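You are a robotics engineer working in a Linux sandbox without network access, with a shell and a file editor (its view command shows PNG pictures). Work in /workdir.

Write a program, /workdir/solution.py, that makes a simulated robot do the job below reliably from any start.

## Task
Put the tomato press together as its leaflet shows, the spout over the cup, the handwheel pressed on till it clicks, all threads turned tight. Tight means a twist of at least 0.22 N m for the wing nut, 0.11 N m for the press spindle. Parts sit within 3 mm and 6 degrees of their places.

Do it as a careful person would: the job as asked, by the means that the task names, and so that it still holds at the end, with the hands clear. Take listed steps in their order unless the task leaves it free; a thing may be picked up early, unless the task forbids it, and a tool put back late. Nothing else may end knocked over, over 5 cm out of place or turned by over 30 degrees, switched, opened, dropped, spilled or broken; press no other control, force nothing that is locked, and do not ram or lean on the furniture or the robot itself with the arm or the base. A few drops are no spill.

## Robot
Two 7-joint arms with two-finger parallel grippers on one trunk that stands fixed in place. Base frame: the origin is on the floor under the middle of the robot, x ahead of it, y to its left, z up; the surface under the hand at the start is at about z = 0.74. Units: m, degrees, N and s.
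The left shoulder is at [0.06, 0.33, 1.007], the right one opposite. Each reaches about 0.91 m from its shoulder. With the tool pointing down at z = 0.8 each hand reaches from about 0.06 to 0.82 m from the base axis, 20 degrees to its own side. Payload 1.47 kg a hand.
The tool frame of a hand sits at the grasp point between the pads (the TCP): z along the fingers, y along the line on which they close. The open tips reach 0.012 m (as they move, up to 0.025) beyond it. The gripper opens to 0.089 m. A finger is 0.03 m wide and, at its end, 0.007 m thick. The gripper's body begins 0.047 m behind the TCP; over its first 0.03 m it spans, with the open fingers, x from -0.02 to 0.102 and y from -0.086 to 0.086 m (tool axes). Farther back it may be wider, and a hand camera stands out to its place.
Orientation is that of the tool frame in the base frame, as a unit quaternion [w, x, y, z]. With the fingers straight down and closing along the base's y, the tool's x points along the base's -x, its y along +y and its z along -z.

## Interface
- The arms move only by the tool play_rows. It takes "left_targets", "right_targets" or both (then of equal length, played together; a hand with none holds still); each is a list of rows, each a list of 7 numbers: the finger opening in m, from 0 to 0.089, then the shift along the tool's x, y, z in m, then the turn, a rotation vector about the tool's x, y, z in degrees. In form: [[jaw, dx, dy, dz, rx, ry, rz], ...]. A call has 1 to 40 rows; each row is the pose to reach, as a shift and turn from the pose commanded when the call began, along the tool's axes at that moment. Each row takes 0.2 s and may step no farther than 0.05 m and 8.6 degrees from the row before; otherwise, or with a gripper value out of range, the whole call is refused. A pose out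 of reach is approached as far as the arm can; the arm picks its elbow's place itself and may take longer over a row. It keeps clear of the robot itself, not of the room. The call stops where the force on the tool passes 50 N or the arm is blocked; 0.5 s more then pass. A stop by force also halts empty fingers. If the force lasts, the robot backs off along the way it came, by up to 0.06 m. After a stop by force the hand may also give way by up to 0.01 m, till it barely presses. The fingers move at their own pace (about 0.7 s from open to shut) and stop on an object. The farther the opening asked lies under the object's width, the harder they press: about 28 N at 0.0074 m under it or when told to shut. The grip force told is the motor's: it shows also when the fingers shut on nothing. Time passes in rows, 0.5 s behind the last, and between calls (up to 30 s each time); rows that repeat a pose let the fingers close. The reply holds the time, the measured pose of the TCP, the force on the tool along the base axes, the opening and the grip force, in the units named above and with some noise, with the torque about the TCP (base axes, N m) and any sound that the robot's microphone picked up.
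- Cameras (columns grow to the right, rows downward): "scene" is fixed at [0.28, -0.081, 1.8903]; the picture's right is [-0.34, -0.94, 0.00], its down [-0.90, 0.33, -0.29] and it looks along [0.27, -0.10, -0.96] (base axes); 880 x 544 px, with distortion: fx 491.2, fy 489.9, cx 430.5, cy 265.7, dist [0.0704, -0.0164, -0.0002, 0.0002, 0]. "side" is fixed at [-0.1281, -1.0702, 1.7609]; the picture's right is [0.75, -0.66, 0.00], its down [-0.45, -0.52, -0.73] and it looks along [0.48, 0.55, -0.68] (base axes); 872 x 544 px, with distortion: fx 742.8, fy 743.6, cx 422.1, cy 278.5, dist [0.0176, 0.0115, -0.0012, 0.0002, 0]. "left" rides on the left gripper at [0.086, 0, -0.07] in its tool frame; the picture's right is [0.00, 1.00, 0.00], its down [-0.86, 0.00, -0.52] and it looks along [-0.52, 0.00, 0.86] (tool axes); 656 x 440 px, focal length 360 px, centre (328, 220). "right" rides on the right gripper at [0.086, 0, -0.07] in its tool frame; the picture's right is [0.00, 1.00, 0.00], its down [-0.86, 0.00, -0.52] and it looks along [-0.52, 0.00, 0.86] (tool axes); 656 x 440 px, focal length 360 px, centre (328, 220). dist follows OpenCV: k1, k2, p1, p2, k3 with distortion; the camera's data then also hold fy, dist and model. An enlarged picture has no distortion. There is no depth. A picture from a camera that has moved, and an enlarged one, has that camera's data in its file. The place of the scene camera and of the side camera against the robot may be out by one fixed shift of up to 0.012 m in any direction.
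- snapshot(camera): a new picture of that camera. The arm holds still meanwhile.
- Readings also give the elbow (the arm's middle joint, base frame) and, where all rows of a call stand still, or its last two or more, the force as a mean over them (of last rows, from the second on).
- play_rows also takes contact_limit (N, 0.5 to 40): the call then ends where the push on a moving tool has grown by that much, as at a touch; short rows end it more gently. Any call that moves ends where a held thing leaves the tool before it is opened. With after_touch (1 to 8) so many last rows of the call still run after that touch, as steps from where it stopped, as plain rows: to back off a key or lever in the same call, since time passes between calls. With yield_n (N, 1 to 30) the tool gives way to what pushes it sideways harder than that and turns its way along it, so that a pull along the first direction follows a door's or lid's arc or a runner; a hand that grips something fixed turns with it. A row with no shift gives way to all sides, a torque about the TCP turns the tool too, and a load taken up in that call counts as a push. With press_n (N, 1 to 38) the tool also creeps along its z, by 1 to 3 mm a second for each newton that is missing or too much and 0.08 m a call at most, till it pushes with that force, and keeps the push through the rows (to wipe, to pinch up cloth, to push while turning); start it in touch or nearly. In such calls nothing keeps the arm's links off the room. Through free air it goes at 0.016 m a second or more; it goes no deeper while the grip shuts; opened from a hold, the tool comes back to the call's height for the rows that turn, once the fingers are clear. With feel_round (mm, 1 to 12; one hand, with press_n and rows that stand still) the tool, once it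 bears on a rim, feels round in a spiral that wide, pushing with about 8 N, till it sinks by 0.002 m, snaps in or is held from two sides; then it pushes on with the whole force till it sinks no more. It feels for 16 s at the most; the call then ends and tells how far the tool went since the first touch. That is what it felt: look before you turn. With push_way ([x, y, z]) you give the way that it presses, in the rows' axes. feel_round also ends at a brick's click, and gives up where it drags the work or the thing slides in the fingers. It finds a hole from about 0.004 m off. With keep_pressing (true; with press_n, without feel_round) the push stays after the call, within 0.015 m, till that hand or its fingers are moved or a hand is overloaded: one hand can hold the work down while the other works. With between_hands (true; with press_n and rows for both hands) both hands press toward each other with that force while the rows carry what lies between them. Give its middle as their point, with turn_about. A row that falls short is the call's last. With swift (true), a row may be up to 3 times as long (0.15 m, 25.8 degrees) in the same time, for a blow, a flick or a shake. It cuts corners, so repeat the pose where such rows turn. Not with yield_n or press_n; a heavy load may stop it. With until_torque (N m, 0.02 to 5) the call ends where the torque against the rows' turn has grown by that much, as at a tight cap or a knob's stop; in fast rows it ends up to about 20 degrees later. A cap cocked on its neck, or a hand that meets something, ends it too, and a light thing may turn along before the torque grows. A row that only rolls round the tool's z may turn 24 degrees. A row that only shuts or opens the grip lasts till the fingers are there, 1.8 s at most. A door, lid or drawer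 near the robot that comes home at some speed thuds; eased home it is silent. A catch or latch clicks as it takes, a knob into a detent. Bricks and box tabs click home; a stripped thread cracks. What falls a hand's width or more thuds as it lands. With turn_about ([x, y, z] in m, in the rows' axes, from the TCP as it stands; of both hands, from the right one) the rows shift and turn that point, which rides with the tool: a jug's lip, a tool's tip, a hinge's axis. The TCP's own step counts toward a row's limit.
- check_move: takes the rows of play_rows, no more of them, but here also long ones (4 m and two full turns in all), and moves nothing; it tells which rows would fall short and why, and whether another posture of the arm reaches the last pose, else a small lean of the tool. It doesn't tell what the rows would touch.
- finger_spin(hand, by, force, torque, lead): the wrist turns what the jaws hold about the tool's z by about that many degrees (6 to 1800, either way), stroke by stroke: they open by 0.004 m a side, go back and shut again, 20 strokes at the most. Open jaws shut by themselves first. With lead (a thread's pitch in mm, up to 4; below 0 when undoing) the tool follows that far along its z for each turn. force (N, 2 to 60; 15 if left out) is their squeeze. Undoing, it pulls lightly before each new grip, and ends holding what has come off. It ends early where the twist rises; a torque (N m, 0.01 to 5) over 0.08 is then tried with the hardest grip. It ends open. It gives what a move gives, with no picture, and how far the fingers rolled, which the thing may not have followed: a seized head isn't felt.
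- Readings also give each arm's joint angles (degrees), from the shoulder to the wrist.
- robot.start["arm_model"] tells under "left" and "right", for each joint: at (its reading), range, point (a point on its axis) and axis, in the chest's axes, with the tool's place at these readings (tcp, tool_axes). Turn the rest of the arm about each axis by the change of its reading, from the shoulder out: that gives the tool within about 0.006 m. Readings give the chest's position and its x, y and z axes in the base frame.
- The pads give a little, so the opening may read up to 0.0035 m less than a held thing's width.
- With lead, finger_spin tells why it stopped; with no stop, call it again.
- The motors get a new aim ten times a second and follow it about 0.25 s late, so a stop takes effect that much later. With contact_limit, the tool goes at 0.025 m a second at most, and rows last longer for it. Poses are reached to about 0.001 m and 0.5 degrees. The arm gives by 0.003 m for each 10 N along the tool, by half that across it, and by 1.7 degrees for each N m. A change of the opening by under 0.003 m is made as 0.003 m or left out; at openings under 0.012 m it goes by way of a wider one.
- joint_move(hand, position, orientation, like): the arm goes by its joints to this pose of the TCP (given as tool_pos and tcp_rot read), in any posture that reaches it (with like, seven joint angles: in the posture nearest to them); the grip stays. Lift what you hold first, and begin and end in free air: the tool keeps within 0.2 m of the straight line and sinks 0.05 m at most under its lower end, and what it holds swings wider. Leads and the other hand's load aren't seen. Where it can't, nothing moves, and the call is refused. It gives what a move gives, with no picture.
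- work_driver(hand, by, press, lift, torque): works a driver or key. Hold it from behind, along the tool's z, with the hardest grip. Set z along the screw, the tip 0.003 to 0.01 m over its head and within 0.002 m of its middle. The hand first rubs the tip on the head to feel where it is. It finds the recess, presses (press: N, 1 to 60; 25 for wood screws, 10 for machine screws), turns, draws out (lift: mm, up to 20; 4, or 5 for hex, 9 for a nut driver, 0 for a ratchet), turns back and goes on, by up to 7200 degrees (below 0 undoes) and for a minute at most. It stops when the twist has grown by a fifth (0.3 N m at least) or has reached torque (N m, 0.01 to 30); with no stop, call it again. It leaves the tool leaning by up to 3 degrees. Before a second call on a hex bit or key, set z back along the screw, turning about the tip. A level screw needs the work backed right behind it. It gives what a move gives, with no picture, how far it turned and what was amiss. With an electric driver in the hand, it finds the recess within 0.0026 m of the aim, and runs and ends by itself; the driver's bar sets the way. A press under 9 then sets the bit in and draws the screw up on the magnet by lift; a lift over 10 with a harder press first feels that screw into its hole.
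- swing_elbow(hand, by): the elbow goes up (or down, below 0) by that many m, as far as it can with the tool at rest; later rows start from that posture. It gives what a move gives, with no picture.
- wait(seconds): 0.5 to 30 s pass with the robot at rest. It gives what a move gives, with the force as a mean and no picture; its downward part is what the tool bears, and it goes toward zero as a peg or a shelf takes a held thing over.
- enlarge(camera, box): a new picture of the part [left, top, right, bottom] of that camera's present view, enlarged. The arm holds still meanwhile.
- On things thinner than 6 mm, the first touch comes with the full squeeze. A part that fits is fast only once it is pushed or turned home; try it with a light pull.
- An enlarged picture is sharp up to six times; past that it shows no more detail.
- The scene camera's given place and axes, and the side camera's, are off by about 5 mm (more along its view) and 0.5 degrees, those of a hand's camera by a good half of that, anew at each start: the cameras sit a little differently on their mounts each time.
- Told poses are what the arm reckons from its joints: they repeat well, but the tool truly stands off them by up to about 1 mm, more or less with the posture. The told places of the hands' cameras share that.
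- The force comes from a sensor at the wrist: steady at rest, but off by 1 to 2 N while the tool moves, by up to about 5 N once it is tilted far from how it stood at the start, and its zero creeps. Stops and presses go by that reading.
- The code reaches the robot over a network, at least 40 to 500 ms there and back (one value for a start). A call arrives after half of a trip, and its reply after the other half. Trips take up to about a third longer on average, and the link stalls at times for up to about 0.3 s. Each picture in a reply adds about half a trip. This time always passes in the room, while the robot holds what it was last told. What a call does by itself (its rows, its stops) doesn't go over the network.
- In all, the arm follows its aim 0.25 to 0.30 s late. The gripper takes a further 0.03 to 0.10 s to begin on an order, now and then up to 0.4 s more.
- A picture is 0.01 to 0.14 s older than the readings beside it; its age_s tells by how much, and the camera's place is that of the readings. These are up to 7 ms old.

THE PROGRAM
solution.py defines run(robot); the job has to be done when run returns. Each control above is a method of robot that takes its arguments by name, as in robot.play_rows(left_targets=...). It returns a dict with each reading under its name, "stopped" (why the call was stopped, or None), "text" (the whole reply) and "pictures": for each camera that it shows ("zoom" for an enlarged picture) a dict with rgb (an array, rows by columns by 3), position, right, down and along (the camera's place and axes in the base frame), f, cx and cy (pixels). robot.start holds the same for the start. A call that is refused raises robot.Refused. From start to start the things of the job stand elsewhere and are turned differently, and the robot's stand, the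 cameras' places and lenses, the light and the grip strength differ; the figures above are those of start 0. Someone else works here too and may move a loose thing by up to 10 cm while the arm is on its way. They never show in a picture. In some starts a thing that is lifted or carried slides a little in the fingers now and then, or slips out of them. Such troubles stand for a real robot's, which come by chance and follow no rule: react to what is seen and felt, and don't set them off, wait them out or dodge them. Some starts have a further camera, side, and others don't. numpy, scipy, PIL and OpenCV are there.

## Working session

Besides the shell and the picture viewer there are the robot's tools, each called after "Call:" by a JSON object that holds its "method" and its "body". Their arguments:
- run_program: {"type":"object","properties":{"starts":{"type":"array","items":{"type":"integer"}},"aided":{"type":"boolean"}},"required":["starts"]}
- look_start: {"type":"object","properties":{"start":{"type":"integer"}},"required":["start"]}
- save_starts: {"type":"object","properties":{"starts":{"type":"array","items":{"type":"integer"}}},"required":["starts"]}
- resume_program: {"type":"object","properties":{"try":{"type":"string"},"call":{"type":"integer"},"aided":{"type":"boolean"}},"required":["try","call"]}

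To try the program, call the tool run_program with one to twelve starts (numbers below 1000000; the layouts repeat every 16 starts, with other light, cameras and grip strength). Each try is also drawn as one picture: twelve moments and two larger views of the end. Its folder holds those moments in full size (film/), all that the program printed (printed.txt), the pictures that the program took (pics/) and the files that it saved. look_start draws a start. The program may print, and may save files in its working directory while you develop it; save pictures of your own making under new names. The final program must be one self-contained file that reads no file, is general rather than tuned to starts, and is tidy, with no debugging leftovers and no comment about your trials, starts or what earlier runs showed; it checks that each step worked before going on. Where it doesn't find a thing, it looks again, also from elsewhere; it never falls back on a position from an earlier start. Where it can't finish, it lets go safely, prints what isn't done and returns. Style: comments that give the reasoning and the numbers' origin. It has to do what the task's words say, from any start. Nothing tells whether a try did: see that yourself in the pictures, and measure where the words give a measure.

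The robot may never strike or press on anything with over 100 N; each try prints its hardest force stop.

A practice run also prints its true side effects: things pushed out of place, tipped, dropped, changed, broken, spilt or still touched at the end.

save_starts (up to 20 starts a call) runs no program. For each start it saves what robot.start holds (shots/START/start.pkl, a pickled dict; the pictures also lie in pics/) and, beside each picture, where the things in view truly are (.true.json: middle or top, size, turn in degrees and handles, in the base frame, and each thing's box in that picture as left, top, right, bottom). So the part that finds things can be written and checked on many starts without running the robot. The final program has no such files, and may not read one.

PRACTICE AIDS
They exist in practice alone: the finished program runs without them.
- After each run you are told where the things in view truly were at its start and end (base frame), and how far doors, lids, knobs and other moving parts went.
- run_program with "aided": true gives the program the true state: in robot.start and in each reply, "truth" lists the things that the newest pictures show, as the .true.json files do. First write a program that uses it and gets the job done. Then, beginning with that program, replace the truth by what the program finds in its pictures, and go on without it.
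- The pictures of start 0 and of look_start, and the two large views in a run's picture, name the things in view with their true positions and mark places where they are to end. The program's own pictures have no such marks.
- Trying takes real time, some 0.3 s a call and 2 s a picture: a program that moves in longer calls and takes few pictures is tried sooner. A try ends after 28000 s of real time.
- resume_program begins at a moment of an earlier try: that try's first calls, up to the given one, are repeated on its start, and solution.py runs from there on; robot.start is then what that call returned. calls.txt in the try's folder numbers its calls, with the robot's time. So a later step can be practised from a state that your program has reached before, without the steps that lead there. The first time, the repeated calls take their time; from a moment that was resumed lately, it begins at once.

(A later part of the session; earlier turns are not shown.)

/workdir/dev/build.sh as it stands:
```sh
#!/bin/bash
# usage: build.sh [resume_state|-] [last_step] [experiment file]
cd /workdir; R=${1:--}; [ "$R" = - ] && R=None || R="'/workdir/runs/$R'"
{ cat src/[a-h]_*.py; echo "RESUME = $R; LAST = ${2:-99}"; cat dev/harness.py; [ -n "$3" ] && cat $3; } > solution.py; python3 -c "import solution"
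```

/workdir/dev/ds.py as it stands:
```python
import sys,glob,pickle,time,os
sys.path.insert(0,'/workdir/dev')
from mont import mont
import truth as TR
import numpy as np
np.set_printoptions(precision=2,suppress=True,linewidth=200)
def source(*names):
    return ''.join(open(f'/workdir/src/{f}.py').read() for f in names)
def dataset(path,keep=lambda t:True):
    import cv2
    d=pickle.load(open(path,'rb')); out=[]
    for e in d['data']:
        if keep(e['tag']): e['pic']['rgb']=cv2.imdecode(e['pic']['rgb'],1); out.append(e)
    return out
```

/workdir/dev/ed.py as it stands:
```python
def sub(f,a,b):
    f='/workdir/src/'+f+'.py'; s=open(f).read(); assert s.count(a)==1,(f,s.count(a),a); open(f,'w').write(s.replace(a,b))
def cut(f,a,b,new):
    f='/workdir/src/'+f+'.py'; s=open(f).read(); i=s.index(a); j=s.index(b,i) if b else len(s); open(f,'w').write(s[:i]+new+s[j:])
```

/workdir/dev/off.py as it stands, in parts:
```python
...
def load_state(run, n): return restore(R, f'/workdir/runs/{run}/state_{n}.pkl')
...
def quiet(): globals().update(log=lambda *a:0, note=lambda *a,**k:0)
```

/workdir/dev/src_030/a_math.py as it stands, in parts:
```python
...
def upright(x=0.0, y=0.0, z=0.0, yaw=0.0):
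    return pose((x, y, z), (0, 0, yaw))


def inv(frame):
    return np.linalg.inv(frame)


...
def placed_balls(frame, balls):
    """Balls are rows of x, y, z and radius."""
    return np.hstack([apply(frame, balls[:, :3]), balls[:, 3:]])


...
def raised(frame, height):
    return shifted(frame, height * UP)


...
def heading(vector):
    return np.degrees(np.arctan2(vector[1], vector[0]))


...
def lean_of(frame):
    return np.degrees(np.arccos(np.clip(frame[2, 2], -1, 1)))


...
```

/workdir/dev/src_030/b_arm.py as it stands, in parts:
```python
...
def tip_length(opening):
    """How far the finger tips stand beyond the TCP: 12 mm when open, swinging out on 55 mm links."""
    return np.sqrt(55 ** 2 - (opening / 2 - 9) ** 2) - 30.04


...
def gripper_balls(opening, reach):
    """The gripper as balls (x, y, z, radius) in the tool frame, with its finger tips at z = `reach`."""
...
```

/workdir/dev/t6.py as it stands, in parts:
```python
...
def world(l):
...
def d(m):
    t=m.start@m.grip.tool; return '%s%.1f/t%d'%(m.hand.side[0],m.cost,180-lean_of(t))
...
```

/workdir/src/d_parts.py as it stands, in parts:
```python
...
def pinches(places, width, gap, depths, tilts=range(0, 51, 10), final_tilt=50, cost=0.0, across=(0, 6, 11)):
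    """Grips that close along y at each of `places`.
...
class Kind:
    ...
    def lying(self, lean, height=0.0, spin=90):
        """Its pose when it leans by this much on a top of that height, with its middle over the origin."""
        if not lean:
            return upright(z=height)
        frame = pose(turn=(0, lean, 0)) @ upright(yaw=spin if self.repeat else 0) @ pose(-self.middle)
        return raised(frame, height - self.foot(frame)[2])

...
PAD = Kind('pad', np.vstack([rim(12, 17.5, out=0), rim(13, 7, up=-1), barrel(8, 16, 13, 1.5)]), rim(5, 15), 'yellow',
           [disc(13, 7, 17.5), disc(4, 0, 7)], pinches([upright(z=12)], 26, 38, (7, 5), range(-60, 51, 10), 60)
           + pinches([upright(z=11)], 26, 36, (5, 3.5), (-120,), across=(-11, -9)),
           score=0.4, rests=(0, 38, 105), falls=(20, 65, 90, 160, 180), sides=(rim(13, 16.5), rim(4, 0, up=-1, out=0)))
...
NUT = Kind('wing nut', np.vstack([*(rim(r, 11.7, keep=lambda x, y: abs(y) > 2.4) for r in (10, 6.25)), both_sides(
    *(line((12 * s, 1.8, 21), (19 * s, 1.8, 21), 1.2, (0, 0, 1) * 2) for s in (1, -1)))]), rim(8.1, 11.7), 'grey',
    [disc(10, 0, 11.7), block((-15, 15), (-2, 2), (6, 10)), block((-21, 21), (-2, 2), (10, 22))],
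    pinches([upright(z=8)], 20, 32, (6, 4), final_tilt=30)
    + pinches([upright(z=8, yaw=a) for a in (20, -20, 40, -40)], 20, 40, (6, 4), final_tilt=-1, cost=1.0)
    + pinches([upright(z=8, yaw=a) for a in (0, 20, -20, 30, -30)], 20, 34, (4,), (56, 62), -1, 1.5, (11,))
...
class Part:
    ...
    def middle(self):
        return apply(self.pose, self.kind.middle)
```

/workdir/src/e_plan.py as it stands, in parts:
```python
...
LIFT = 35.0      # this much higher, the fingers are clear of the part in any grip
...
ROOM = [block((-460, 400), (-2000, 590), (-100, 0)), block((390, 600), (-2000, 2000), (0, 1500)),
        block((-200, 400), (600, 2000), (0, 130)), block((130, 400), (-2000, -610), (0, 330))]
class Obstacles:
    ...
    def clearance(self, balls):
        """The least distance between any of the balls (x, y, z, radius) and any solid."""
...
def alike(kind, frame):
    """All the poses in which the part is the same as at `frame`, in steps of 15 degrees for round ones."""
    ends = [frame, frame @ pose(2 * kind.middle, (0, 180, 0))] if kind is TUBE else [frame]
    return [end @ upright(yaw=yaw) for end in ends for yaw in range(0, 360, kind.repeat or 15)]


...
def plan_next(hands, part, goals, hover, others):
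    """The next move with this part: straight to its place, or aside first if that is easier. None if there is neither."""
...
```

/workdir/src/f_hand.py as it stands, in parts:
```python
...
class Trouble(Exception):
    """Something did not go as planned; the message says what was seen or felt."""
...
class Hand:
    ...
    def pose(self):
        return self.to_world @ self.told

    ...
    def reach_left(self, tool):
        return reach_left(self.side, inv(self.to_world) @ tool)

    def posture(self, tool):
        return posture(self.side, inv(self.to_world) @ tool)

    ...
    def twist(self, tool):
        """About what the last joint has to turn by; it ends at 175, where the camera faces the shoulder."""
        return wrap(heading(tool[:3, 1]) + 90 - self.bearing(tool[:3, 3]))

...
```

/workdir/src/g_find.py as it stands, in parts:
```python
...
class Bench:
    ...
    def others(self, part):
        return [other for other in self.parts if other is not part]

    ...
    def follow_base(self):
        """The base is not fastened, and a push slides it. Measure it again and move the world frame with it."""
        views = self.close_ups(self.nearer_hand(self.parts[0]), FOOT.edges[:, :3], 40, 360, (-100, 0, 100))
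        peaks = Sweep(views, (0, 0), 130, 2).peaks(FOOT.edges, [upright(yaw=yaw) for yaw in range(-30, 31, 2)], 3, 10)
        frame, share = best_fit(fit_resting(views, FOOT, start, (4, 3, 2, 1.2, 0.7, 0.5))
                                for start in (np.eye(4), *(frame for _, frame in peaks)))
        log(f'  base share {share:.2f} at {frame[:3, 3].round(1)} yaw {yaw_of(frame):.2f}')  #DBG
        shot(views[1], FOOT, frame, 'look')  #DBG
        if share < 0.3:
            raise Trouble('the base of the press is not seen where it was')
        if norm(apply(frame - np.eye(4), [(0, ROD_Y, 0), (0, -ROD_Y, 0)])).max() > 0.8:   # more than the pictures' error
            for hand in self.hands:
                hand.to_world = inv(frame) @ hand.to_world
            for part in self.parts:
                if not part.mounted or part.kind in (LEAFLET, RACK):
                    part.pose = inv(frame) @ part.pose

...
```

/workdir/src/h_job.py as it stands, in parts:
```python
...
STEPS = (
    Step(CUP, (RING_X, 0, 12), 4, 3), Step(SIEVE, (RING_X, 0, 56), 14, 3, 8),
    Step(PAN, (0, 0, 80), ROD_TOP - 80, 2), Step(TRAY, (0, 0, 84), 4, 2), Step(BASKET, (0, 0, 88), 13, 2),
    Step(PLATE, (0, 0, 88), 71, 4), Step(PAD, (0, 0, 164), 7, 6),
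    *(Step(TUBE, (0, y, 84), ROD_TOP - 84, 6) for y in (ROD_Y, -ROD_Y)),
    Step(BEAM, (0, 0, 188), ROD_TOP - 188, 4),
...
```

View /workdir/pics/m.png

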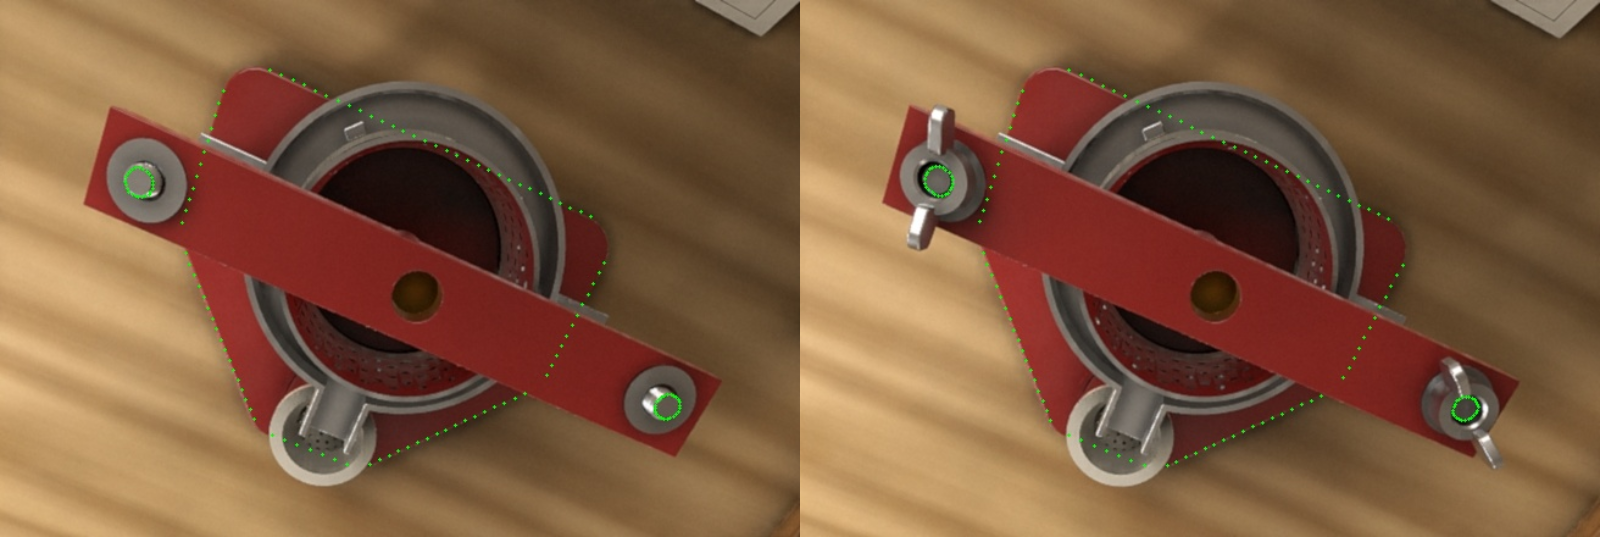

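```bash
cd /workdir; cat > dev/p.py <<'EOF'
from ed import *
sub('g_find','''        if share < 0.3:
            raise Trouble('the base of the press is not seen where it was')''','''        if share < 0.18:   # the finished press hides over half of the outline
            raise Trouble('the base of the press is not seen where it was')''')
sub('g_find','.max() > 0.8:','.max() > 1:')
EOF
cd dev; python3 p.py; cd ..; grep -n 'STATE t424' runs/030_start83/log.txt; dev/build.sh 030_start83/state_t424.pkl 7
```

```text
346:[424] STATE t424 call 424 t 631/818 cpu 69 real 959 MB 311
```

Call:
{"method": "resume_program", "body": {"try": "030_start83", "call": 424}}

```text
start 83: the program ran to its end; ended at 1273 s after 230 calls; force stops 0; side effects: none; picture: runs/032_start83/film.png
truly, at the start (base frame, m): juice cup middle [0.449, -0.041, 0.77], turned -151.0 degrees; seed sieve middle [0.472, 0.054, 0.75], turned -93.0 degrees; juice pan middle [0.713, 0.177, 0.751], turned -89.0 degrees; drain tray middle [0.651, 0.387, 0.749], turned -57.0 degrees; press basket middle [0.423, -0.273, 0.776], turned -168.0 degrees; pressing plate middle [0.778, -0.296, 0.781], turned -88.0 degrees; thrust pad middle [0.608, -0.351, 0.749], turned 37.0 degrees; spacer tube middle [0.628, -0.406, 0.814], turned -92.0 degrees; washer middle [0.558, -0.404, 0.772], turned -92.0 degrees; spacer tube middle [0.685, -0.407, 0.814], turned -92.0 degrees; washer middle [0.556, -0.458, 0.772], turned -92.0 degrees; crossbeam middle [0.791, -0.067, 0.748], turned -85.0 degrees; wing nut middle [0.665, -0.292, 0.751], turned 105.0 degrees; wing nut middle [0.653, -0.567, 0.751], turned -116.0 degrees; press spindle middle [0.786, -0.481, 0.753], turned -160.0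 degrees; handwheel middle [0.86, -0.435, 0.754], turned 21.0 degrees
truly, at the end (base frame, m): juice cup middle [0.563, -0.085, 0.782], turned -149.0 degrees; seed sieve middle [0.563, -0.084, 0.806], turned -151.0 degrees; juice pan middle [0.657, -0.086, 0.831], turned -89.0 degrees; drain tray middle [0.669, -0.085, 0.833], turned -86.0 degrees; press basket middle [0.67, -0.085, 0.864], turned -160.0 degrees; pressing plate middle [0.67, -0.085, 0.869], turned -77.0 degrees; thrust pad middle [0.282, 0.333, 0.753], turned -68.0 degrees; spacer tube middle [0.628, -0.406, 0.814], turned -91.0 degrees; washer middle [0.558, -0.404, 0.772], turned -92.0 degrees; spacer tube middle [0.685, -0.407, 0.814], turned -91.0 degrees; washer middle [0.556, -0.458, 0.772], turned -92.0 degrees; crossbeam middle [0.791, -0.067, 0.748], turned -85.0 degrees; wing nut middle [0.665, -0.292, 0.751], turned 105.0 degrees; wing nut middle [0.653, -0.567, 0.751], turned -116.0 degrees; press spindle middle [0.786, -0.481, 0.753], turned -160.0 degrees; handwheel middle [0.86, -0.435, 0.754], turned 21.0 degrees
```

```bash
cd /workdir; cat runs/032_start83/log.txt | grep -Ev ' start |stroke|tighten |survey' | sed 's/  */ /g' | cut -c1-150 | awk '!/travel/ || NR<400' | grep -v 'travel' | head -60; grep travel runs/032_start83/log.txt | tail -5 | cut -c1-150
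```

```text
[438] base share 0.42 at [-0.2 0.3 0. ] yaw 0.34
[438] STATE 6 call 438 t 825/842 cpu 1 real 534 MB 115
[448] seen pad share 0.05 moved by [ 0.3 -0.3 -2.1] lean 0.0 foot [ -60.9 -266. 0. ]
[478] unwind [ 3. 45. 51. 52. -55. 72. 44.]
[516] handwheel score 0.76 at [ 191. -350. 17.] lean 0
[516] crossbeam score 0.92 at [120. 18. 16.] lean 0
[516] tube score 0.93 at [ 16. -321. 74.] lean 0
[516] tube score 0.90 at [ -41. -320. 74.] lean 0
[516] washer score 0.91 at [-111. -318. 33.] lean 0
[516] washer score 0.91 at [-112. -371. 33.] lean 0
[516] spindle score 0.59 at [ 116. -396. 13.] lean 80
[516] wing nut score 0.72 at [ -16. -480. 11.] lean 0
[516] wing nut score 0.71 at [ -5. -206. 11.] lean 0
[516] pad score 0.74 at [-382. 420. 10.] lean 20
[527] pad score 0.58 at [-388. 419. 13.] lean 90
[527] pad score 0.48 at [-384. 420. 9.] lean 38
[527] pad score 0.47 at [-385. 420. 10.] lean 20
[527] pad score 0.47 at [-385. 418. 13.] lean 160
[527] pad score 0.44 at [-384. 418. 9.] lean 0
[527] pad score 0.39 at [-386. 423. 15.] lean 105
[527] pad score 0.33 at [-385. 420. 9.] lean 180
[527] pad score 0.30 at [-390. 413. 13.] lean 65
[527] pad score 0.26 at [-377. 421. 13.] lean 65
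[527] pad score 0.25 at [-394. 426. 13.] lean 65
[527] seen pad share 0.86 moved by [-5.1 -2.1 3.2] lean 90.3 foot [-384.4 419.2 -0.2]
[537] pad score 0.55 at [-388. 419. 13.] lean 90
[537] pad score 0.49 at [-385. 421. 9.] lean 38
[537] pad score 0.48 at [-385. 420. 10.] lean 20
[537] pad score 0.43 at [-385. 418. 13.] lean 160
[537] pad score 0.42 at [-384. 418. 9.] lean 0
[537] pad score 0.36 at [-384. 418. 15.] lean 105
[537] pad score 0.31 at [-387. 419. 9.] lean 180
[537] pad score 0.30 at [-384. 421. 13.] lean 65
[537] pad score 0.29 at [-373. 423. 13.] lean 90
[537] pad score 0.24 at [-387. 407. 9.] lean 38
[537] seen pad share 0.83 moved by [-0.1 0. -0.4] lean 90.5 foot [-384.6 419.2 -0.6]
[537] TROUBLE neither hand finds a way to take the pad
[537] STATE t537 call 537 t 1028/985 cpu 48 real 684 MB 311
Trouble: neither hand finds a way to take the pad.
[547] unwind [-118. -39. 103. 66. 41. 96. 74.]
[554] base share 0.42 at [-0.3 0.3 0. ] yaw 0.37
[566] pad score 0.59 at [-382. 420. 12.] lean 90
[566] pad score 0.55 at [-388. 419. 13.] lean 90
[566] pad score 0.50 at [-386. 420. 9.] lean 20
[566] pad score 0.49 at [-384. 420. 9.] lean 38
[566] pad score 0.49 at [-384. 420. 8.] lean 38
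[566] pad score 0.47 at [-384. 420. 10.] lean 20
[566] pad score 0.45 at [-385. 418. 12.] lean 160
[566] pad score 0.45 at [-385. 418. 13.] lean 160
[566] pad score 0.41 at [-386. 419. 9.] lean 0
[566] pad score 0.41 at [-386. 419. 8.] lean 0
[566] seen pad share 0.81 moved by [ 0. -0.2 -0.1] lean 90.3 foot [-384.5 419. -0.7]
[566] TROUBLE neither hand finds a way to take the pad
[566] STATE t566 call 566 t 1090/1069 cpu 50 real 721 MB 311
Trouble: neither hand finds a way to take the pad.
[581] base share 0.44 at [-0.2 0.1 -0. ] yaw 0.28
[582] unwind [ -6. 28. 52. 67. -23. 90. -82.]
[589] unwind [ 67. -68. -30. 130. -30. 111. -56.]
[596] pad score 0.58 at [-382. 420. 12.] lean 90
[596] pad score 0.52 at [-382. 421. 13.] lean 90
[637]   travel right [-94.  37. 371.] lack 0 miss [ 1.1  0.3 -1. ] slack 50 elbow 505/524 armroom 375 q [-10  31  61  67 -29  92 -79]
[642]   travel right [-418. -476.  359.] lack 0 miss [ 0.9 -0.4  0.5] slack 243 elbow 537/537 armroom 522 q [-38 -35  -8 126  -5  89   5]
[644]   travel left [-385.  435.  104.] lack 0 miss [-0.8 -0.1 -0.1] slack 477 elbow 420/519 armroom 274 q [ 44 -64 -56 169 -52  71 -64]
[649]   travel left [-405.  418.  104.] lack 0 miss [ 0.3  0.1 -0.8] slack 495 elbow 496/495 armroom 278 q [ -1 -50   0 177   0  52   0]
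[652]   travel left [-384.  400.  104.] lack 0 miss [-0.3 -0.9 -0.5] slack 477 elbow 508/519 armroom 279 q [-16 -45  25 173  23  51  88]
```

```bash
cd /workdir; cat > dev/q.py <<'EOF'
from off import *; quiet()
job,st=load_state('032_start83','t537')
p=[p for p in job.parts if p.kind is PAD][0]
obs=Obstacles(job.others(p)); table=Obstacles([],ROOM)
print(p.middle,lean_of(p.pose),heading(p.pose[:3,2]))
for h in job.hands:
  for g in PAD.grips:
    for f in alike(PAD,p.pose):
        t=f@g.tool
        if lean_of(t)<=117: continue
        sl=min(h.reach_left(t),h.reach_left(raised(t,LIFT)))
        b=placed_balls(t,gripper_balls(g.gap,tip_length(g.width))); q=h.posture(t)
        c=(table.clearance(b),Obstacles([Part(PAD,f)]).clearance(b))
        if c[0]>0 and sl>-10: print(h.side,'tilt %.0f'%(180-lean_of(t)),'dir %.0f'%heading(t[:3,2]),'slack %.0f'%sl,np.round(c,1),'twist %.0f'%h.twist(t),q if q is None else q.round())
EOF
cd dev; python3 q.py | awk '{k=$1" "$3" "$5; if(!(k in s)){s[k]=1; print}}' | head -50
```

```text
[-387.74  417.95   12.43] 90.45718166454455 21.52074637488754
left tilt 30 dir -158 slack 356 [0.9 6.2] twist -160 [ -20.    4.   12.  151.    8.   55. -172.]
```

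```bash
cd /workdir; cat > dev/q.py <<'EOF'
from off import *; quiet()
job,st=load_state('032_start83','t537')
p=[p for p in job.parts if p.kind is PAD][0]
obs=Obstacles(job.others(p)); table=Obstacles([],ROOM)
print(p.middle,lean_of(p.pose),heading(p.pose[:3,2]))
for h in job.hands[:1]:
  for g in PAD.grips:
    for f in alike(PAD,p.pose)[::12]:
        t=f@g.tool
        if lean_of(t)<=117: continue
        sl=min(h.reach_left(t),h.reach_left(raised(t,LIFT)))
        b=placed_balls(t,gripper_balls(g.gap,tip_length(g.width))); q=h.posture(t)
        c=(table.clearance(b),Obstacles([Part(PAD,f)]).clearance(b))
        if c[0]>-1.5: print(h.side,'tilt %.0f'%(180-lean_of(t)),'dir %.0f'%heading(t[:3,2]),inv(g.tool)[:3,3].round(1),np.round(c,1),'twist %.0f'%h.twist(t),q if q is None else q.round())
EOF
cd dev; python3 q.py
```

```text
[-387.74  417.95   12.43] 90.45718166454455 21.52074637488754
left tilt 30 dir -158 [10.4 -0.  23.8] [-0.9  6. ] twist -160 [ -20.    4.   12.  151.    8.   55. -172.]
left tilt 30 dir -158 [10.4 -0.  25.8] [0.9 6.2] twist -160 [ -20.    4.   12.  151.    8.   55. -172.]
left tilt 40 dir -158 [ 9.2 -0.  27.5] [-0.7  6.1] twist -161 [ -30.   14.   20.  142.    4.   65. -170.]
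left tilt 40 dir -158 [-9.2 -0.  27.5] [-0.7  6.1] twist 19 [-10.  13.   1. 142.   9.  65.   6.]
```

```bash
cd /workdir; cat > dev/p.py <<'EOF'
from ed import *
sub('d_parts','''pinches([upright(z=12)], 26, 38, (7, 5), range(-60, 51, 10), 60)
''','''pinches([upright(z=12)], 26, 38, (7, 5), range(-60, 61, 10), 60)
           + pinches([upright(z=12)], 26, 38, (7, 5), (-60, -50, 50, 60), 60, across=(-5, -10))
''')
EOF
cd dev; python3 p.py; cd ..; for d in runs/022_* runs/025_* runs/030_*; do [ -f $d/log.txt ] && awk -v d=${d##*/} '/left the tool|slipped out|no longer in/{f=1} f&&/ plan /{k=$3; print d, last; f=0} /seen /{last=$0}' $d/log.txt; done | sed 's/  */ /g; s/moved by \[[^]]*\]//' | cut -c1-120; grep -h 'left the tool' runs/030_*/log.txt runs/025_*/log.txt | sed 's/  */ /g' | cut -c1-140 | head -20
```

```text
022_start33 [274] seen basket 
022_start33 [731] seen tube 
022_start33 [999] seen crossbeam 
022_start35 [180] seen pan 
022_start46 [118] seen cup 
022_start46 [611] seen wing nut 
025_start69 [212] seen tray 
025_start70 [153] seen sieve 
030_start83 [185] seen sieve share 0.84  lean 0.0 foot [-171.6 166.8 0. ]
030_start83 [294] seen tray share 0.79  lean 0.0 foot [-19.9 471.5 -0. ]
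030_start87 [777] seen wing nut share 0.69  lean 89.4 foot [-117.8 -162.8 -1.1]
030_start88 [675] seen wing nut share 0.92  lean 0.0 foot [ 85.4 -163.3 -0. ]
030_start91 [655] seen wing nut share 0.76  lean 0.0 foot [-137.2 -230.7 0. ]
030_start91 [698] seen wing nut share 0.79  lean 0.0 foot [ -64.1 -122.5 0. ]
[160] stopped in row 5 (left hand): the held thing left the tool; the commanded pose i of 15 at [-186. 124. 181.]
[278] stopped in row 7 (left hand): the held thing left the tool; the commanded pose i of 8 at [-18. 419. 62.]
[424] stopped in row 8 (right hand): the held thing left the tool; the commanded pose of 22 at [ -61. -266. 274.]
[744] stopped in row 8 (right hand): the held thing left the tool; the commanded pose of 11 at [ 4. -127. 266.]
[650] stopped in row 17 (right hand): the held thing left the tool; the commanded pose of 22 at [ 78. -126. 267.]
[639] stopped in row 5 (right hand): the held thing left the tool; the commanded pose of 7 at [-141. -232. 51.]
[671] stopped in row 15 (right hand): the held thing left the tool; the commanded pose of 22 at [-52. -96. 284.]
[203] stopped in row 11 (left hand): the held thing left the tool; the commanded pose of 22 at [ -6. 364. 280.]
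[144] stopped in row 4 (right hand): the held thing left the tool; the commanded pose of 17 at [-239. 214. 175.]
```

```bash
cd /workdir; cat > dev/mc.py <<'EOF'
"""Planner Monte Carlo for fallen parts. usage: mc.py seed n name:lean ..."""
import sys; args=sys.argv[1:]; sys.argv=sys.argv[:1]
from t6 import *
rng=np.random.default_rng(int(args[0]))
for spec in args[2:]:
    name,lean=spec.split(':')[:2]; spin=float((spec.split(':')+[90])[2]); lean=float(lean); ok=0; out=[]; t0=time.time()
    for n in range(int(args[1])):
        l=int(rng.integers(16)); hs,P=world(l)
        for s in STEPS:
            p=[p for p in P if p.kind is s.kind and not p.mounted][0]
            if s.kind.name.startswith(name): break
            p.pose=upright(*s.place); p.mounted=True
        k=s.kind; oth=[q for q in P if q is not p]; ob=Obstacles(oth,ROOM[1:]); home=p.pose[:2,3].copy()
        while True:
            xy=home*rng.uniform(0.2,1)+rng.normal(0,70,2)
            p.pose=upright(*xy,0,rng.uniform(0,360))@k.lying(lean,0,spin)
            if ob.clearance(placed_balls(p.pose,k.outline))>1 and xy[0]<250: break
        room=ob.clearance(placed_balls(p.pose,k.outline)); at=p.middle[:2].round()
        gs=[raised(upright(*s.place),s.drop)@upright(yaw=a) for a in (range(0,180,15) if k is NUT else [0])]; o=''
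        for _ in range(4):
            m=plan_next(hs,p,gs,s.entry-s.drop+10,oth); o+=d(m) if m else 'NONE'
            if not m or not m.aside: break
            o+='>'; p.pose=m.goal
        good=bool(m) and not m.aside; ok+=good
        if not good: out.append(f'L{l}{at.astype(int)}r{room:.0f}:{o}')
    print(spec,f'{ok}/{args[1]} {time.time()-t0:.0f}s',' '.join(out),flush=True)
EOF
cd dev; (timeout 570 python3 mc.py 1 20 washer:0 tube:90 wing:0 wing:90 wing:90:68 wing:128 spindle:80 > /tmp/a.txt & timeout 570 python3 mc.py 2 20 pad:0 pad:38 pad:90 pad:180 cup:87 plate:0 plate:110 hand:0 sieve:0 > /tmp/b.txt; wait); cat /tmp/a.txt /tmp/b.txt
```

```text
washer:0 14/20 70s L9[-113 -139]r30:NONE L15[  10 -171]r41:NONE L3[ -23 -261]r23:NONE L3[ 116 -277]r46:NONE L1[ -33 -136]r6:NONE L7[ 123 -161]r67:NONE
tube:90 20/20 9s 
wing:0 17/20 7s L15[ 87 -62]r12:NONE L0[ 84 -16]r13:NONE L8[-110  -97]r5:NONE
wing:90 12/20 22s L0[ 206 -278]r26:NONE L14[ -58 -253]r6:NONE L15[  81 -117]r13:NONE L6[-162  -39]r13:NONE L11[   8 -166]r25:NONE L1[ -93 -159]r36:NONE L12[  26 -317]r10:NONE L10[ -71 -137]r5:NONE
wing:90:68 8/20 16s L10[ -30 -178]r35:NONE L14[ -40 -180]r42:NONE L13[ -46 -434]r2:NONE L15[ -37 -156]r19:NONE L9[ -45 -232]r44:NONE L5[ 225 -471]r114:NONE L12[   5 -167]r26:NONE L9[ -87 -218]r66:NONE L3[  23 -184]r10:NONE L15[  18 -272]r29:NONE L4[-238 -290]r14:NONE L5[ -85 -132]r12:NONE
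wing:128 3/20 6s L10[  27 -321]r7:NONE L12[  14 -277]r36:NONE L2[-144 -394]r4:NONE L13[   6 -514]r27:NONE L1[-143  -46]r1:NONE L0[105 -56]r26:NONE L0[  77 -167]r23:NONE L15[  30 -274]r31:NONE L10[ 88 -75]r9:NONE L14[  77 -247]r34:NONE L0[ 129 -106]r22:NONE L15[ -66 -135]r14:NONE L10[  29 -359]r8:NONE L12[ -72 -261]r14:NONE L6[-102 -171]r55:NONE L14[ -19 -414]r15:NONE L13[-166 -148]r6:NONE
spindle:80 15/20 12s L8[ 210 -411]r119:NONE L3[ 117 -545]r48:NONE L14[  28 -169]r19:NONE L9[-148  -43]r7:NONE L3[ 236 -201]r35:NONE
pad:0 20/20 51s 
pad:38 18/20 29s L1[ -97 -396]r2:NONE L13[ 126 -114]r5:NONE
pad:90 12/20 18s L9[-137  -96]r31:NONE L12[ -54 -144]r18:NONE L11[-115 -274]r13:NONE L7[ 169 -233]r65:NONE L12[-112 -265]r4:NONE L9[-160  -11]r6:NONE L7[  35 -255]r21:NONE L13[ 112 -108]r1:NONE
pad:180 16/20 52s L15[  54 -239]r3:NONE L8[  91 -137]r27:NONE L8[ 212 -472]r64:NONE L14[ -46 -263]r3:NONE
cup:87 20/20 7s 
plate:0 20/20 35s 
plate:110 6/20 33s L12[   0 -238]r44:NONE L5[  25 -154]r2:NONE L6[-111 -151]r36:NONE L4[  -9 -192]r18:NONE L2[  64 -171]r9:NONE L10[ 189 -329]r50:NONE L5[  46 -191]r15:NONE L4[  83 -200]r15:NONE L7[  80 -201]r10:NONE L0[   6 -239]r9:NONE L9[-113 -101]r17:NONE L3[ 139 -152]r1:NONE L9[  96 -244]r19:NONE L4[ 143 -281]r6:NONE
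hand:0 20/20 37s 
sieve:0 20/20 76s 
```

```bash
cd /workdir; cat dev/x6.py; grep -h 'DROP' runs/024_*/log.txt | sed 's/  */ /g' | cut -c1-150 | sort -k3,4 | head -70
```

```text
# drop statistics: every part is taken (half of them higher than the program thinks), carried and dropped on the way
NAMES={'juice cup':CUP,'seed sieve':SIEVE,'juice pan':PAN,'drain tray':TRAY,'press basket':BASKET,'pressing plate':PLATE,'thrust pad':PAD,'spacer tube':TUBE,'crossbeam':BEAM,'washer':WASHER,'wing nut':NUT,'press spindle':SPINDLE,'handwheel':WHEEL}
rng=np.random.default_rng()
MOST={CUP:18,SIEVE:4,PAN:10,TRAY:7,BASKET:20,PLATE:14,PAD:5,TUBE:16,BEAM:5,WASHER:2,NUT:3,SPINDLE:4,WHEEL:8}
def meddle(job, move, part, tool):
    up = 0 if move.drag or rng.random() < 0.4 else rng.uniform(0.3, 1) * MOST[part.kind]
    note('meddle', up=up); log('MEDDLE', up)
    return raised(tool, up)
def drop_on_way(job, hand, goal, row):
    play = hand.play; count = [0]
    def dropping(rows, **o):
        rows = list(rows)
        if count[0] + len(rows) <= row: count[0] += len(rows); return play(rows, **o)
        k = row - count[0]; rows = (rows + rows[-1:] * 3)[:k + 3]
        t = [[(hand.jaws if i < k else min(OPEN, hand.opening + 8)) / 1000, *np.divide(r[:3], 1000), *r[3:]] for i, r in enumerate(rows)]
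        hand.jaws = t[-1][0] * 1000
        hand.read(hand.robot.play_rows(**{f'{hand.side}_targets': np.array(t).tolist()}))
        raise Trouble('dropped')
    hand.play = dropping
    try: hand.travel(goal, job.obstacles(job.in_hand[1])); hand.rest(20)
    except Trouble as e: log('  ', e, 'row', row, 'at', hand.pose[:3, 3].round())
    del hand.play
def world(job, t): return apply(job.hands[1].to_world, from_metres(t['centre']))
def experiment(job, robot, st):
    save(job, 0); known = []
    for step in STEPS:
        kind = step.kind; hand = None
        part = [p for p in job.parts if p.kind is kind and not p.mounted][0]; origin = part.middle
        goal = upright(*step.place); hover = step.entry - step.drop + 10
        goals = [raised(goal, step.drop) @ upright(yaw=yaw) for yaw in (range(0, 180, 15) if kind is NUT else (0,))]
        try:
            if kind is BEAM: job.stage(part, goals, hover)
            def plan():
                m = plan_move(job.hands, part, goals, hover, job.others(part))
                return m or plan_stopover(job.hands, part, goals, hover, job.others(part))
            try: job.fetch(part, plan)
            except Trouble as e:
                log('TROUBLE', e)
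                if 'slid too far' not in str(e): raise
            move = job.in_hand[0]; hand = move.hand
            drop_on_way(job, hand, raised(move.goal, hover) @ inv(job.held), int(rng.integers(2, 11)))
        except job.troubles as e: log('TROUBLE', e)
        try:
            for h in job.hands:
                if len(h.load) or h is hand: h.load = h.load[:0]; h.set_jaws(h.opening + 8); hand = h
            job.in_hand = job.held = None
            if hand is None:
                for h in job.hands: h.move(h.within_reach(raised(h.pose, 40), 2), pace=8)
                part.mounted = True; continue
            hand.go(hand.within_reach(raised(hand.pose, max(0, 200 - hand.pose[2, 3]))))
            job.park(hand); robot.wait(seconds=3)
            truth = robot.snapshot(camera='scene').get('truth') or []
            truth = truth['things'] if isinstance(truth, dict) else truth
            mine = [t for t in truth if NAMES.get(t['name']) is kind]
            others = [p.middle for p in job.others(part) if p.kind is kind or p.kind.name == 'x' + kind.name]
            mine.sort(key=lambda t: -min([norm((world(job, t) - o)[:2]) for o in others] + [1e3]))
            job.parts.remove(part)
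            if not mine: log('LANDED', kind.name, 'not in view'); continue
            t = mine[0]; c = world(job, t); size = np.array(t['size']) * 1000
            log('LANDED', kind.name, 'tilt', t['tilt'], 'yaw', t['yaw'], 'z', (np.array(t['foot_top_z']) * 1000 - 740).round(), 'at', c.round(), 'way', norm((c - origin)[:2]).round(), 'size', size)
            top = t['foot_top_z'][1] * 1000 - 740
            dummy = Kind('x' + kind.name, rim(5, 1), rim(5, 1), 'grey', [block((-size[0] / 2, size[0] / 2), (-size[1] / 2, size[1] / 2), (0, top))])
            KINDS[dummy.name] = dummy
            job.parts.append(Part(dummy, upright(*c[:2], 0, t['yaw']), True))
            if abs(c[0]) < 350 and abs(c[1]) < 570 and top > 0 and (t['tilt'] > 3 or t['foot_top_z'][0] > 0.742 or kind is WASHER):
                hand = job.nearer_hand(job.parts[-1])
                for swing in (0, 70):
                    job.view_from(hand, c, max(175, 2.2 * (kind.radius + 20)), tool_turn(hand.bearing(c) + swing, 20))
                    v = hand.close_up(np.array([c]), kind.radius + 20); note('landed', kind=kind.name, truth=t, centre=c)
                    cv2.imwrite(f'L{_N[0]:04d}_{kind.name.replace(" ", "")}.jpg', v.rgb[..., ::-1])
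        except job.troubles as e: log('TROUBLE after', e)
    note('overview')
    for hand in job.hands: job.overview(hand, (0, 0))
    for hand in job.hands: job.park(hand)
    note('end', truth=robot.snapshot(camera='scene').get('truth'))
    job.parts = [p for p in job.parts if not p.kind.name.startswith('x')]
    save(job, 'dropped')
```

```bash
cd /workdir; grep -h 'LANDED' runs/024_*/log.txt | sed 's/^\[[0-9]*\] LANDED //; s/  */ /g; s/wing nut/nut/; s/ size.*//; s/yaw [-0-9.]* //' | awk '{k=$1; $1=""; s[k]=s[k]" |"$0} END{for(k in s) print k":"s[k]}' | sed 's/tilt //g; s/\. */ /g; s/\[ */[/g; s/ *\]/]/g'
```

```text
pan: | 4 z [0 38] at [16 181 18] way 68 0 | 0 z [0 22] at [-15 278 10] way 17 0 | 0 z [0 22] at [22 285 11] way 19 0 | 0 z [0 22] at [9 259 11] way 18 0 | 0 z [0 22] at [19 221 9] way 58 0 | 0 z [0 22] at [38 245 11] way 17 0 | 0 z [0 22] at [28 247 10] way 20 0 | 0 z [0 22] at [29 254 11] way 24 0 | 0 z [0 22] at [68 300 11] way 10 0 | 4 z [0 36] at [20 198 18] way 60 0
sieve: | 0 z [0 21] at [-156 331 9] way 4 0 | 0 z [0 21] at [-168 211 9] way 82 0 | 0 z [0 21] at [-332 340 10] way 84 0 | 0 z [0 21] at [-216 80 10] way 10 0 | 0 z [0 21] at [-214 199 8] way 28 0 | 0 z [0 21] at [-42 487 10] way 26 0 | 0 z [12 33] at [-99 62 21] way 124 0 | 0 z [0 21] at [-171 216 10] way 32 0 | 0 z [12 33] at [-94 65 22] way 150 0 | 0 z [0 21] at [-117 110 10] way 181 0
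spindle: | 49 z [-8 63] at [-17 -393 26] way 103 0 | 80 z [-9 35] at [-335 -203 12] way 129 0 | not in view | 80 z [-11 37] at [-376 -250 13] way 235 0 | 80 z [-12 38] at [-51 -256 11] way 137 0 | 80 z [-13 40] at [-423 -569 13] way 332 0 | 80 z [-12 38] at [133 -370 12] way 234 0 | 80 z [-12 39] at [-300 -30 13] way 141 0 | 80 z [-10 37] at [-99 -129 13] way 146 0 | 120 z [-8 55] at [-131 -421 24] way 175 0
basket: | 0 z [0 72] at [-193 -196 35] way 87 0 | 10 z [-4 92] at [-111 -93 43] way 106 0 | 0 z [12 84] at [-113 17 48] way 143 0 | 144 z [-41 98] at [-466 -298 28] way 234 0 | 146 z [-41 97] at [-468 -191 26] way 207 0 | 90 z [-20 98] at [-478 -122 39] way 382 0 | 0 z [0 72] at [-177 -155 35] way 50 0 | 0 z [0 72] at [-110 -186 36] way 18 0 | 0 z [0 72] at [-202 -52 36] way 94 0 | 11 z [-4 95] at [-145 -8 45] way 132 0
nut: | 0 z [0 22] at [208 -143 10] way 73 0 | 128 z [-6 22] at [-191 -336 7] way 30 0 | not in view | not in view | 0 z [0 22] at [95 -439 11] way 3 0 | 0 z [0 22] at [130 -346 11] way 17 0 | 0 z [0 22] at [-210 -223 9] way 31 0 | 90 z [0 19] at [-253 -188 8] way 83 0 | 0 z [0 22] at [-156 -438 11] way 6 0 | 0 z [0 22] at [8 -463 11] way 3 0 | 87 z [-7 28] at [24 -323 10] way 122 0 | 0 z [0 22] at [70 -342 11] way 19 0 | 90 z [-7 27] at [228 -264 10] way 184 0 | 0 z [0 22] at [-24 -462 11] way 1 0 | 0 z [0 22] at [-125 -485 11] way 2 0 | 0 z [0 22] at [63 -267 11] way 2 0
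washer: | 0 z [0 2] at [-42 -237 0] way 77 0 | 0 z [31 33] at [-77 -362 31] way 2 0 | 0 z [31 33] at [-82 -336 31] way 1 0 | 0 z [31 33] at [-73 -390 31] way 2 0 | 0 z [22 24] at [-82 -273 23] way 22 0 | 0 z [31 33] at [-96 -348 32] way 11 0 | 0 z [22 24] at [-65 -332 23] way 41 0 | 0 z [0 2] at [-38 -234 1] way 92 0 | 22 z [22 34] at [-98 -345 26] way 16 0 | 0 z [22 24] at [-72 -355 21] way 36 0 | 0 z [31 33] at [-116 -378 32] way 3 0 | 0 z [31 33] at [-117 -322 32] way 4 0 | 30 z [20 38] at [-156 -342 28] way 11 0 | 180 z [0 2] at [-103 -297 -0] way 107 0 | 0 z [0 2] at [-175 -285 1] way 83 0 | 0 z [22 24] at [-95 -294 23] way 22 0 | 0 z [31 33] at [-99 -323 32] way 3 0 | 0 z [31 33] at [-96 -377 32] way 3 0 | 0 z [0 2] at [-106 -487 1] way 99 0 | 0 z [31 33] at [-115 -336 32] way 2 0
pad: | 180 z [0 18] at [25 -472 8] way 39 0 | 180 z [0 18] at [-179 -242 8] way 45 0 | 38 z [-7 26] at [-109 -94 10] way 125 0 | 180 z [0 18] at [41 -437 9] way 33 0 | 180 z [0 18] at [10 -445 7] way 16 0 | 38 z [-9 28] at [68 -291 10] way 271 0 | 180 z [0 18] at [-163 -544 9] way 148 0 | 38 z [-6 25] at [107 -166 10] way 122 0 | 0 z [0 18] at [51 -376 9] way 22 0
handwheel: | 0 z [0 28] at [144 -210 13] way 3 0 | 0 z [0 28] at [224 -273 13] way 61 0 | 0 z [0 28] at [222 -235 12] way 9 0 | 0 z [0 28] at [168 -380 14] way 13 0 | 17 z [-7 56] at [174 -235 25] way 63 0 | 0 z [0 28] at [-194 -194 14] way 19 0 | 180 z [0 28] at [163 -289 14] way 70 0
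plate: | 115 z [-33 87] at [-39 -204 26] way 67 0 | 0 z [0 83] at [57 -197 40] way 34 0 | 16 z [-4 109] at [130 -99 52] way 117 0 | 0 z [0 83] at [76 -171 41] way 74 0 | 0 z [0 83] at [-80 -192 39] way 6 0 | 0 z [0 83] at [54 -205 41] way 10 0 | 9 z [-3 99] at [265 -216 47] way 139 0 | 115 z [-50 104] at [106 -212 27] way 70 0 | 0 z [0 83] at [247 -190 41] way 2 0 | 0 z [0 83] at [-33 -223 41] way 6 0
tube: | 90 z [0 17] at [157 -289 8] way 108 0 | 82 z [-1 34] at [11 -138 15] way 173 0 | 90 z [18 43] at [27 -369 30] way 58 0 | 90 z [22 39] at [5 -384 30] way 64 0 | 0 z [22 126] at [43 -296 74] way 1 0 | 90 z [-3 20] at [-1 -205 9] way 92 0 | 0 z [22 126] at [43 -313 74] way 1 0 | 90 z [19 42] at [4 -297 31] way 25 0 | 105 z [-2 46] at [88 -335 20] way 63 0 | 26 z [34 136] at [-8 -324 83] way 22 0 | 0 z [22 126] at [9 -317 74] way 1 0 | 71 z [-3 54] at [-84 -285 25] way 51 0 | 0 z [22 126] at [-86 -343 73] way 1 0 | 104 z [-3 44] at [34 -389 20] way 73 0 | 104 z [0 43] at [60 -396 22] way 68 0 | 0 z [22 126] at [-47 -333 74] way 1 0 | 0 z [0 104] at [47 -203 52] way 111 0 | 0 z [22 126] at [-32 -318 74] way 1 0 | 0 z [22 126] at [12 -346 74] way 1 0 | 0 z [22 126] at [-45 -341 74] way 2 0
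cup: | 91 z [7 75] at [-67 -30 40] way 223 0 | 87 z [-12 65] at [-223 19 26] way 23 0 | 87 z [-13 66] at [-183 86 27] way 83 0 | 87 z [-14 67] at [-249 322 27] way 112 0 | 87 z [-13 66] at [-183 33 25] way 88 0 | 180 z [0 60] at [-172 249 30] way 127 0 | 87 z [-14 67] at [-430 66 26] way 193 0 | 87 z [-13 66] at [-199 121 27] way 29 0 | 87 z [-10 64] at [-184 280 27] way 104 0 | 0 z [0 60] at [-159 61 30] way 90 0
crossbeam: | 0 z [0 16] at [115 -44 7] way 10 0 | 7 z [0 23] at [84 -6 11] way 27 0 | 0 z [0 16] at [101 -38 8] way 17 0
tray: | 0 z [0 18] at [26 431 8] way 44 0 | 0 z [0 18] at [-115 423 8] way 78 0 | 0 z [0 18] at [0 480 9] way 7 0 | 0 z [0 18] at [-39 457 9] way 22 0 | 0 z [0 18] at [-256 455 7] way 6 0 | 0 z [0 18] at [-243 336 9] way 61 0 | 0 z [0 18] at [-165 349 8] way 6 0 | 0 z [0 18] at [-91 343 9] way 103 0 | 0 z [0 18] at [-151 378 9] way 23 0 | 0 z [0 18] at [-59 469 9] way 15 0
```

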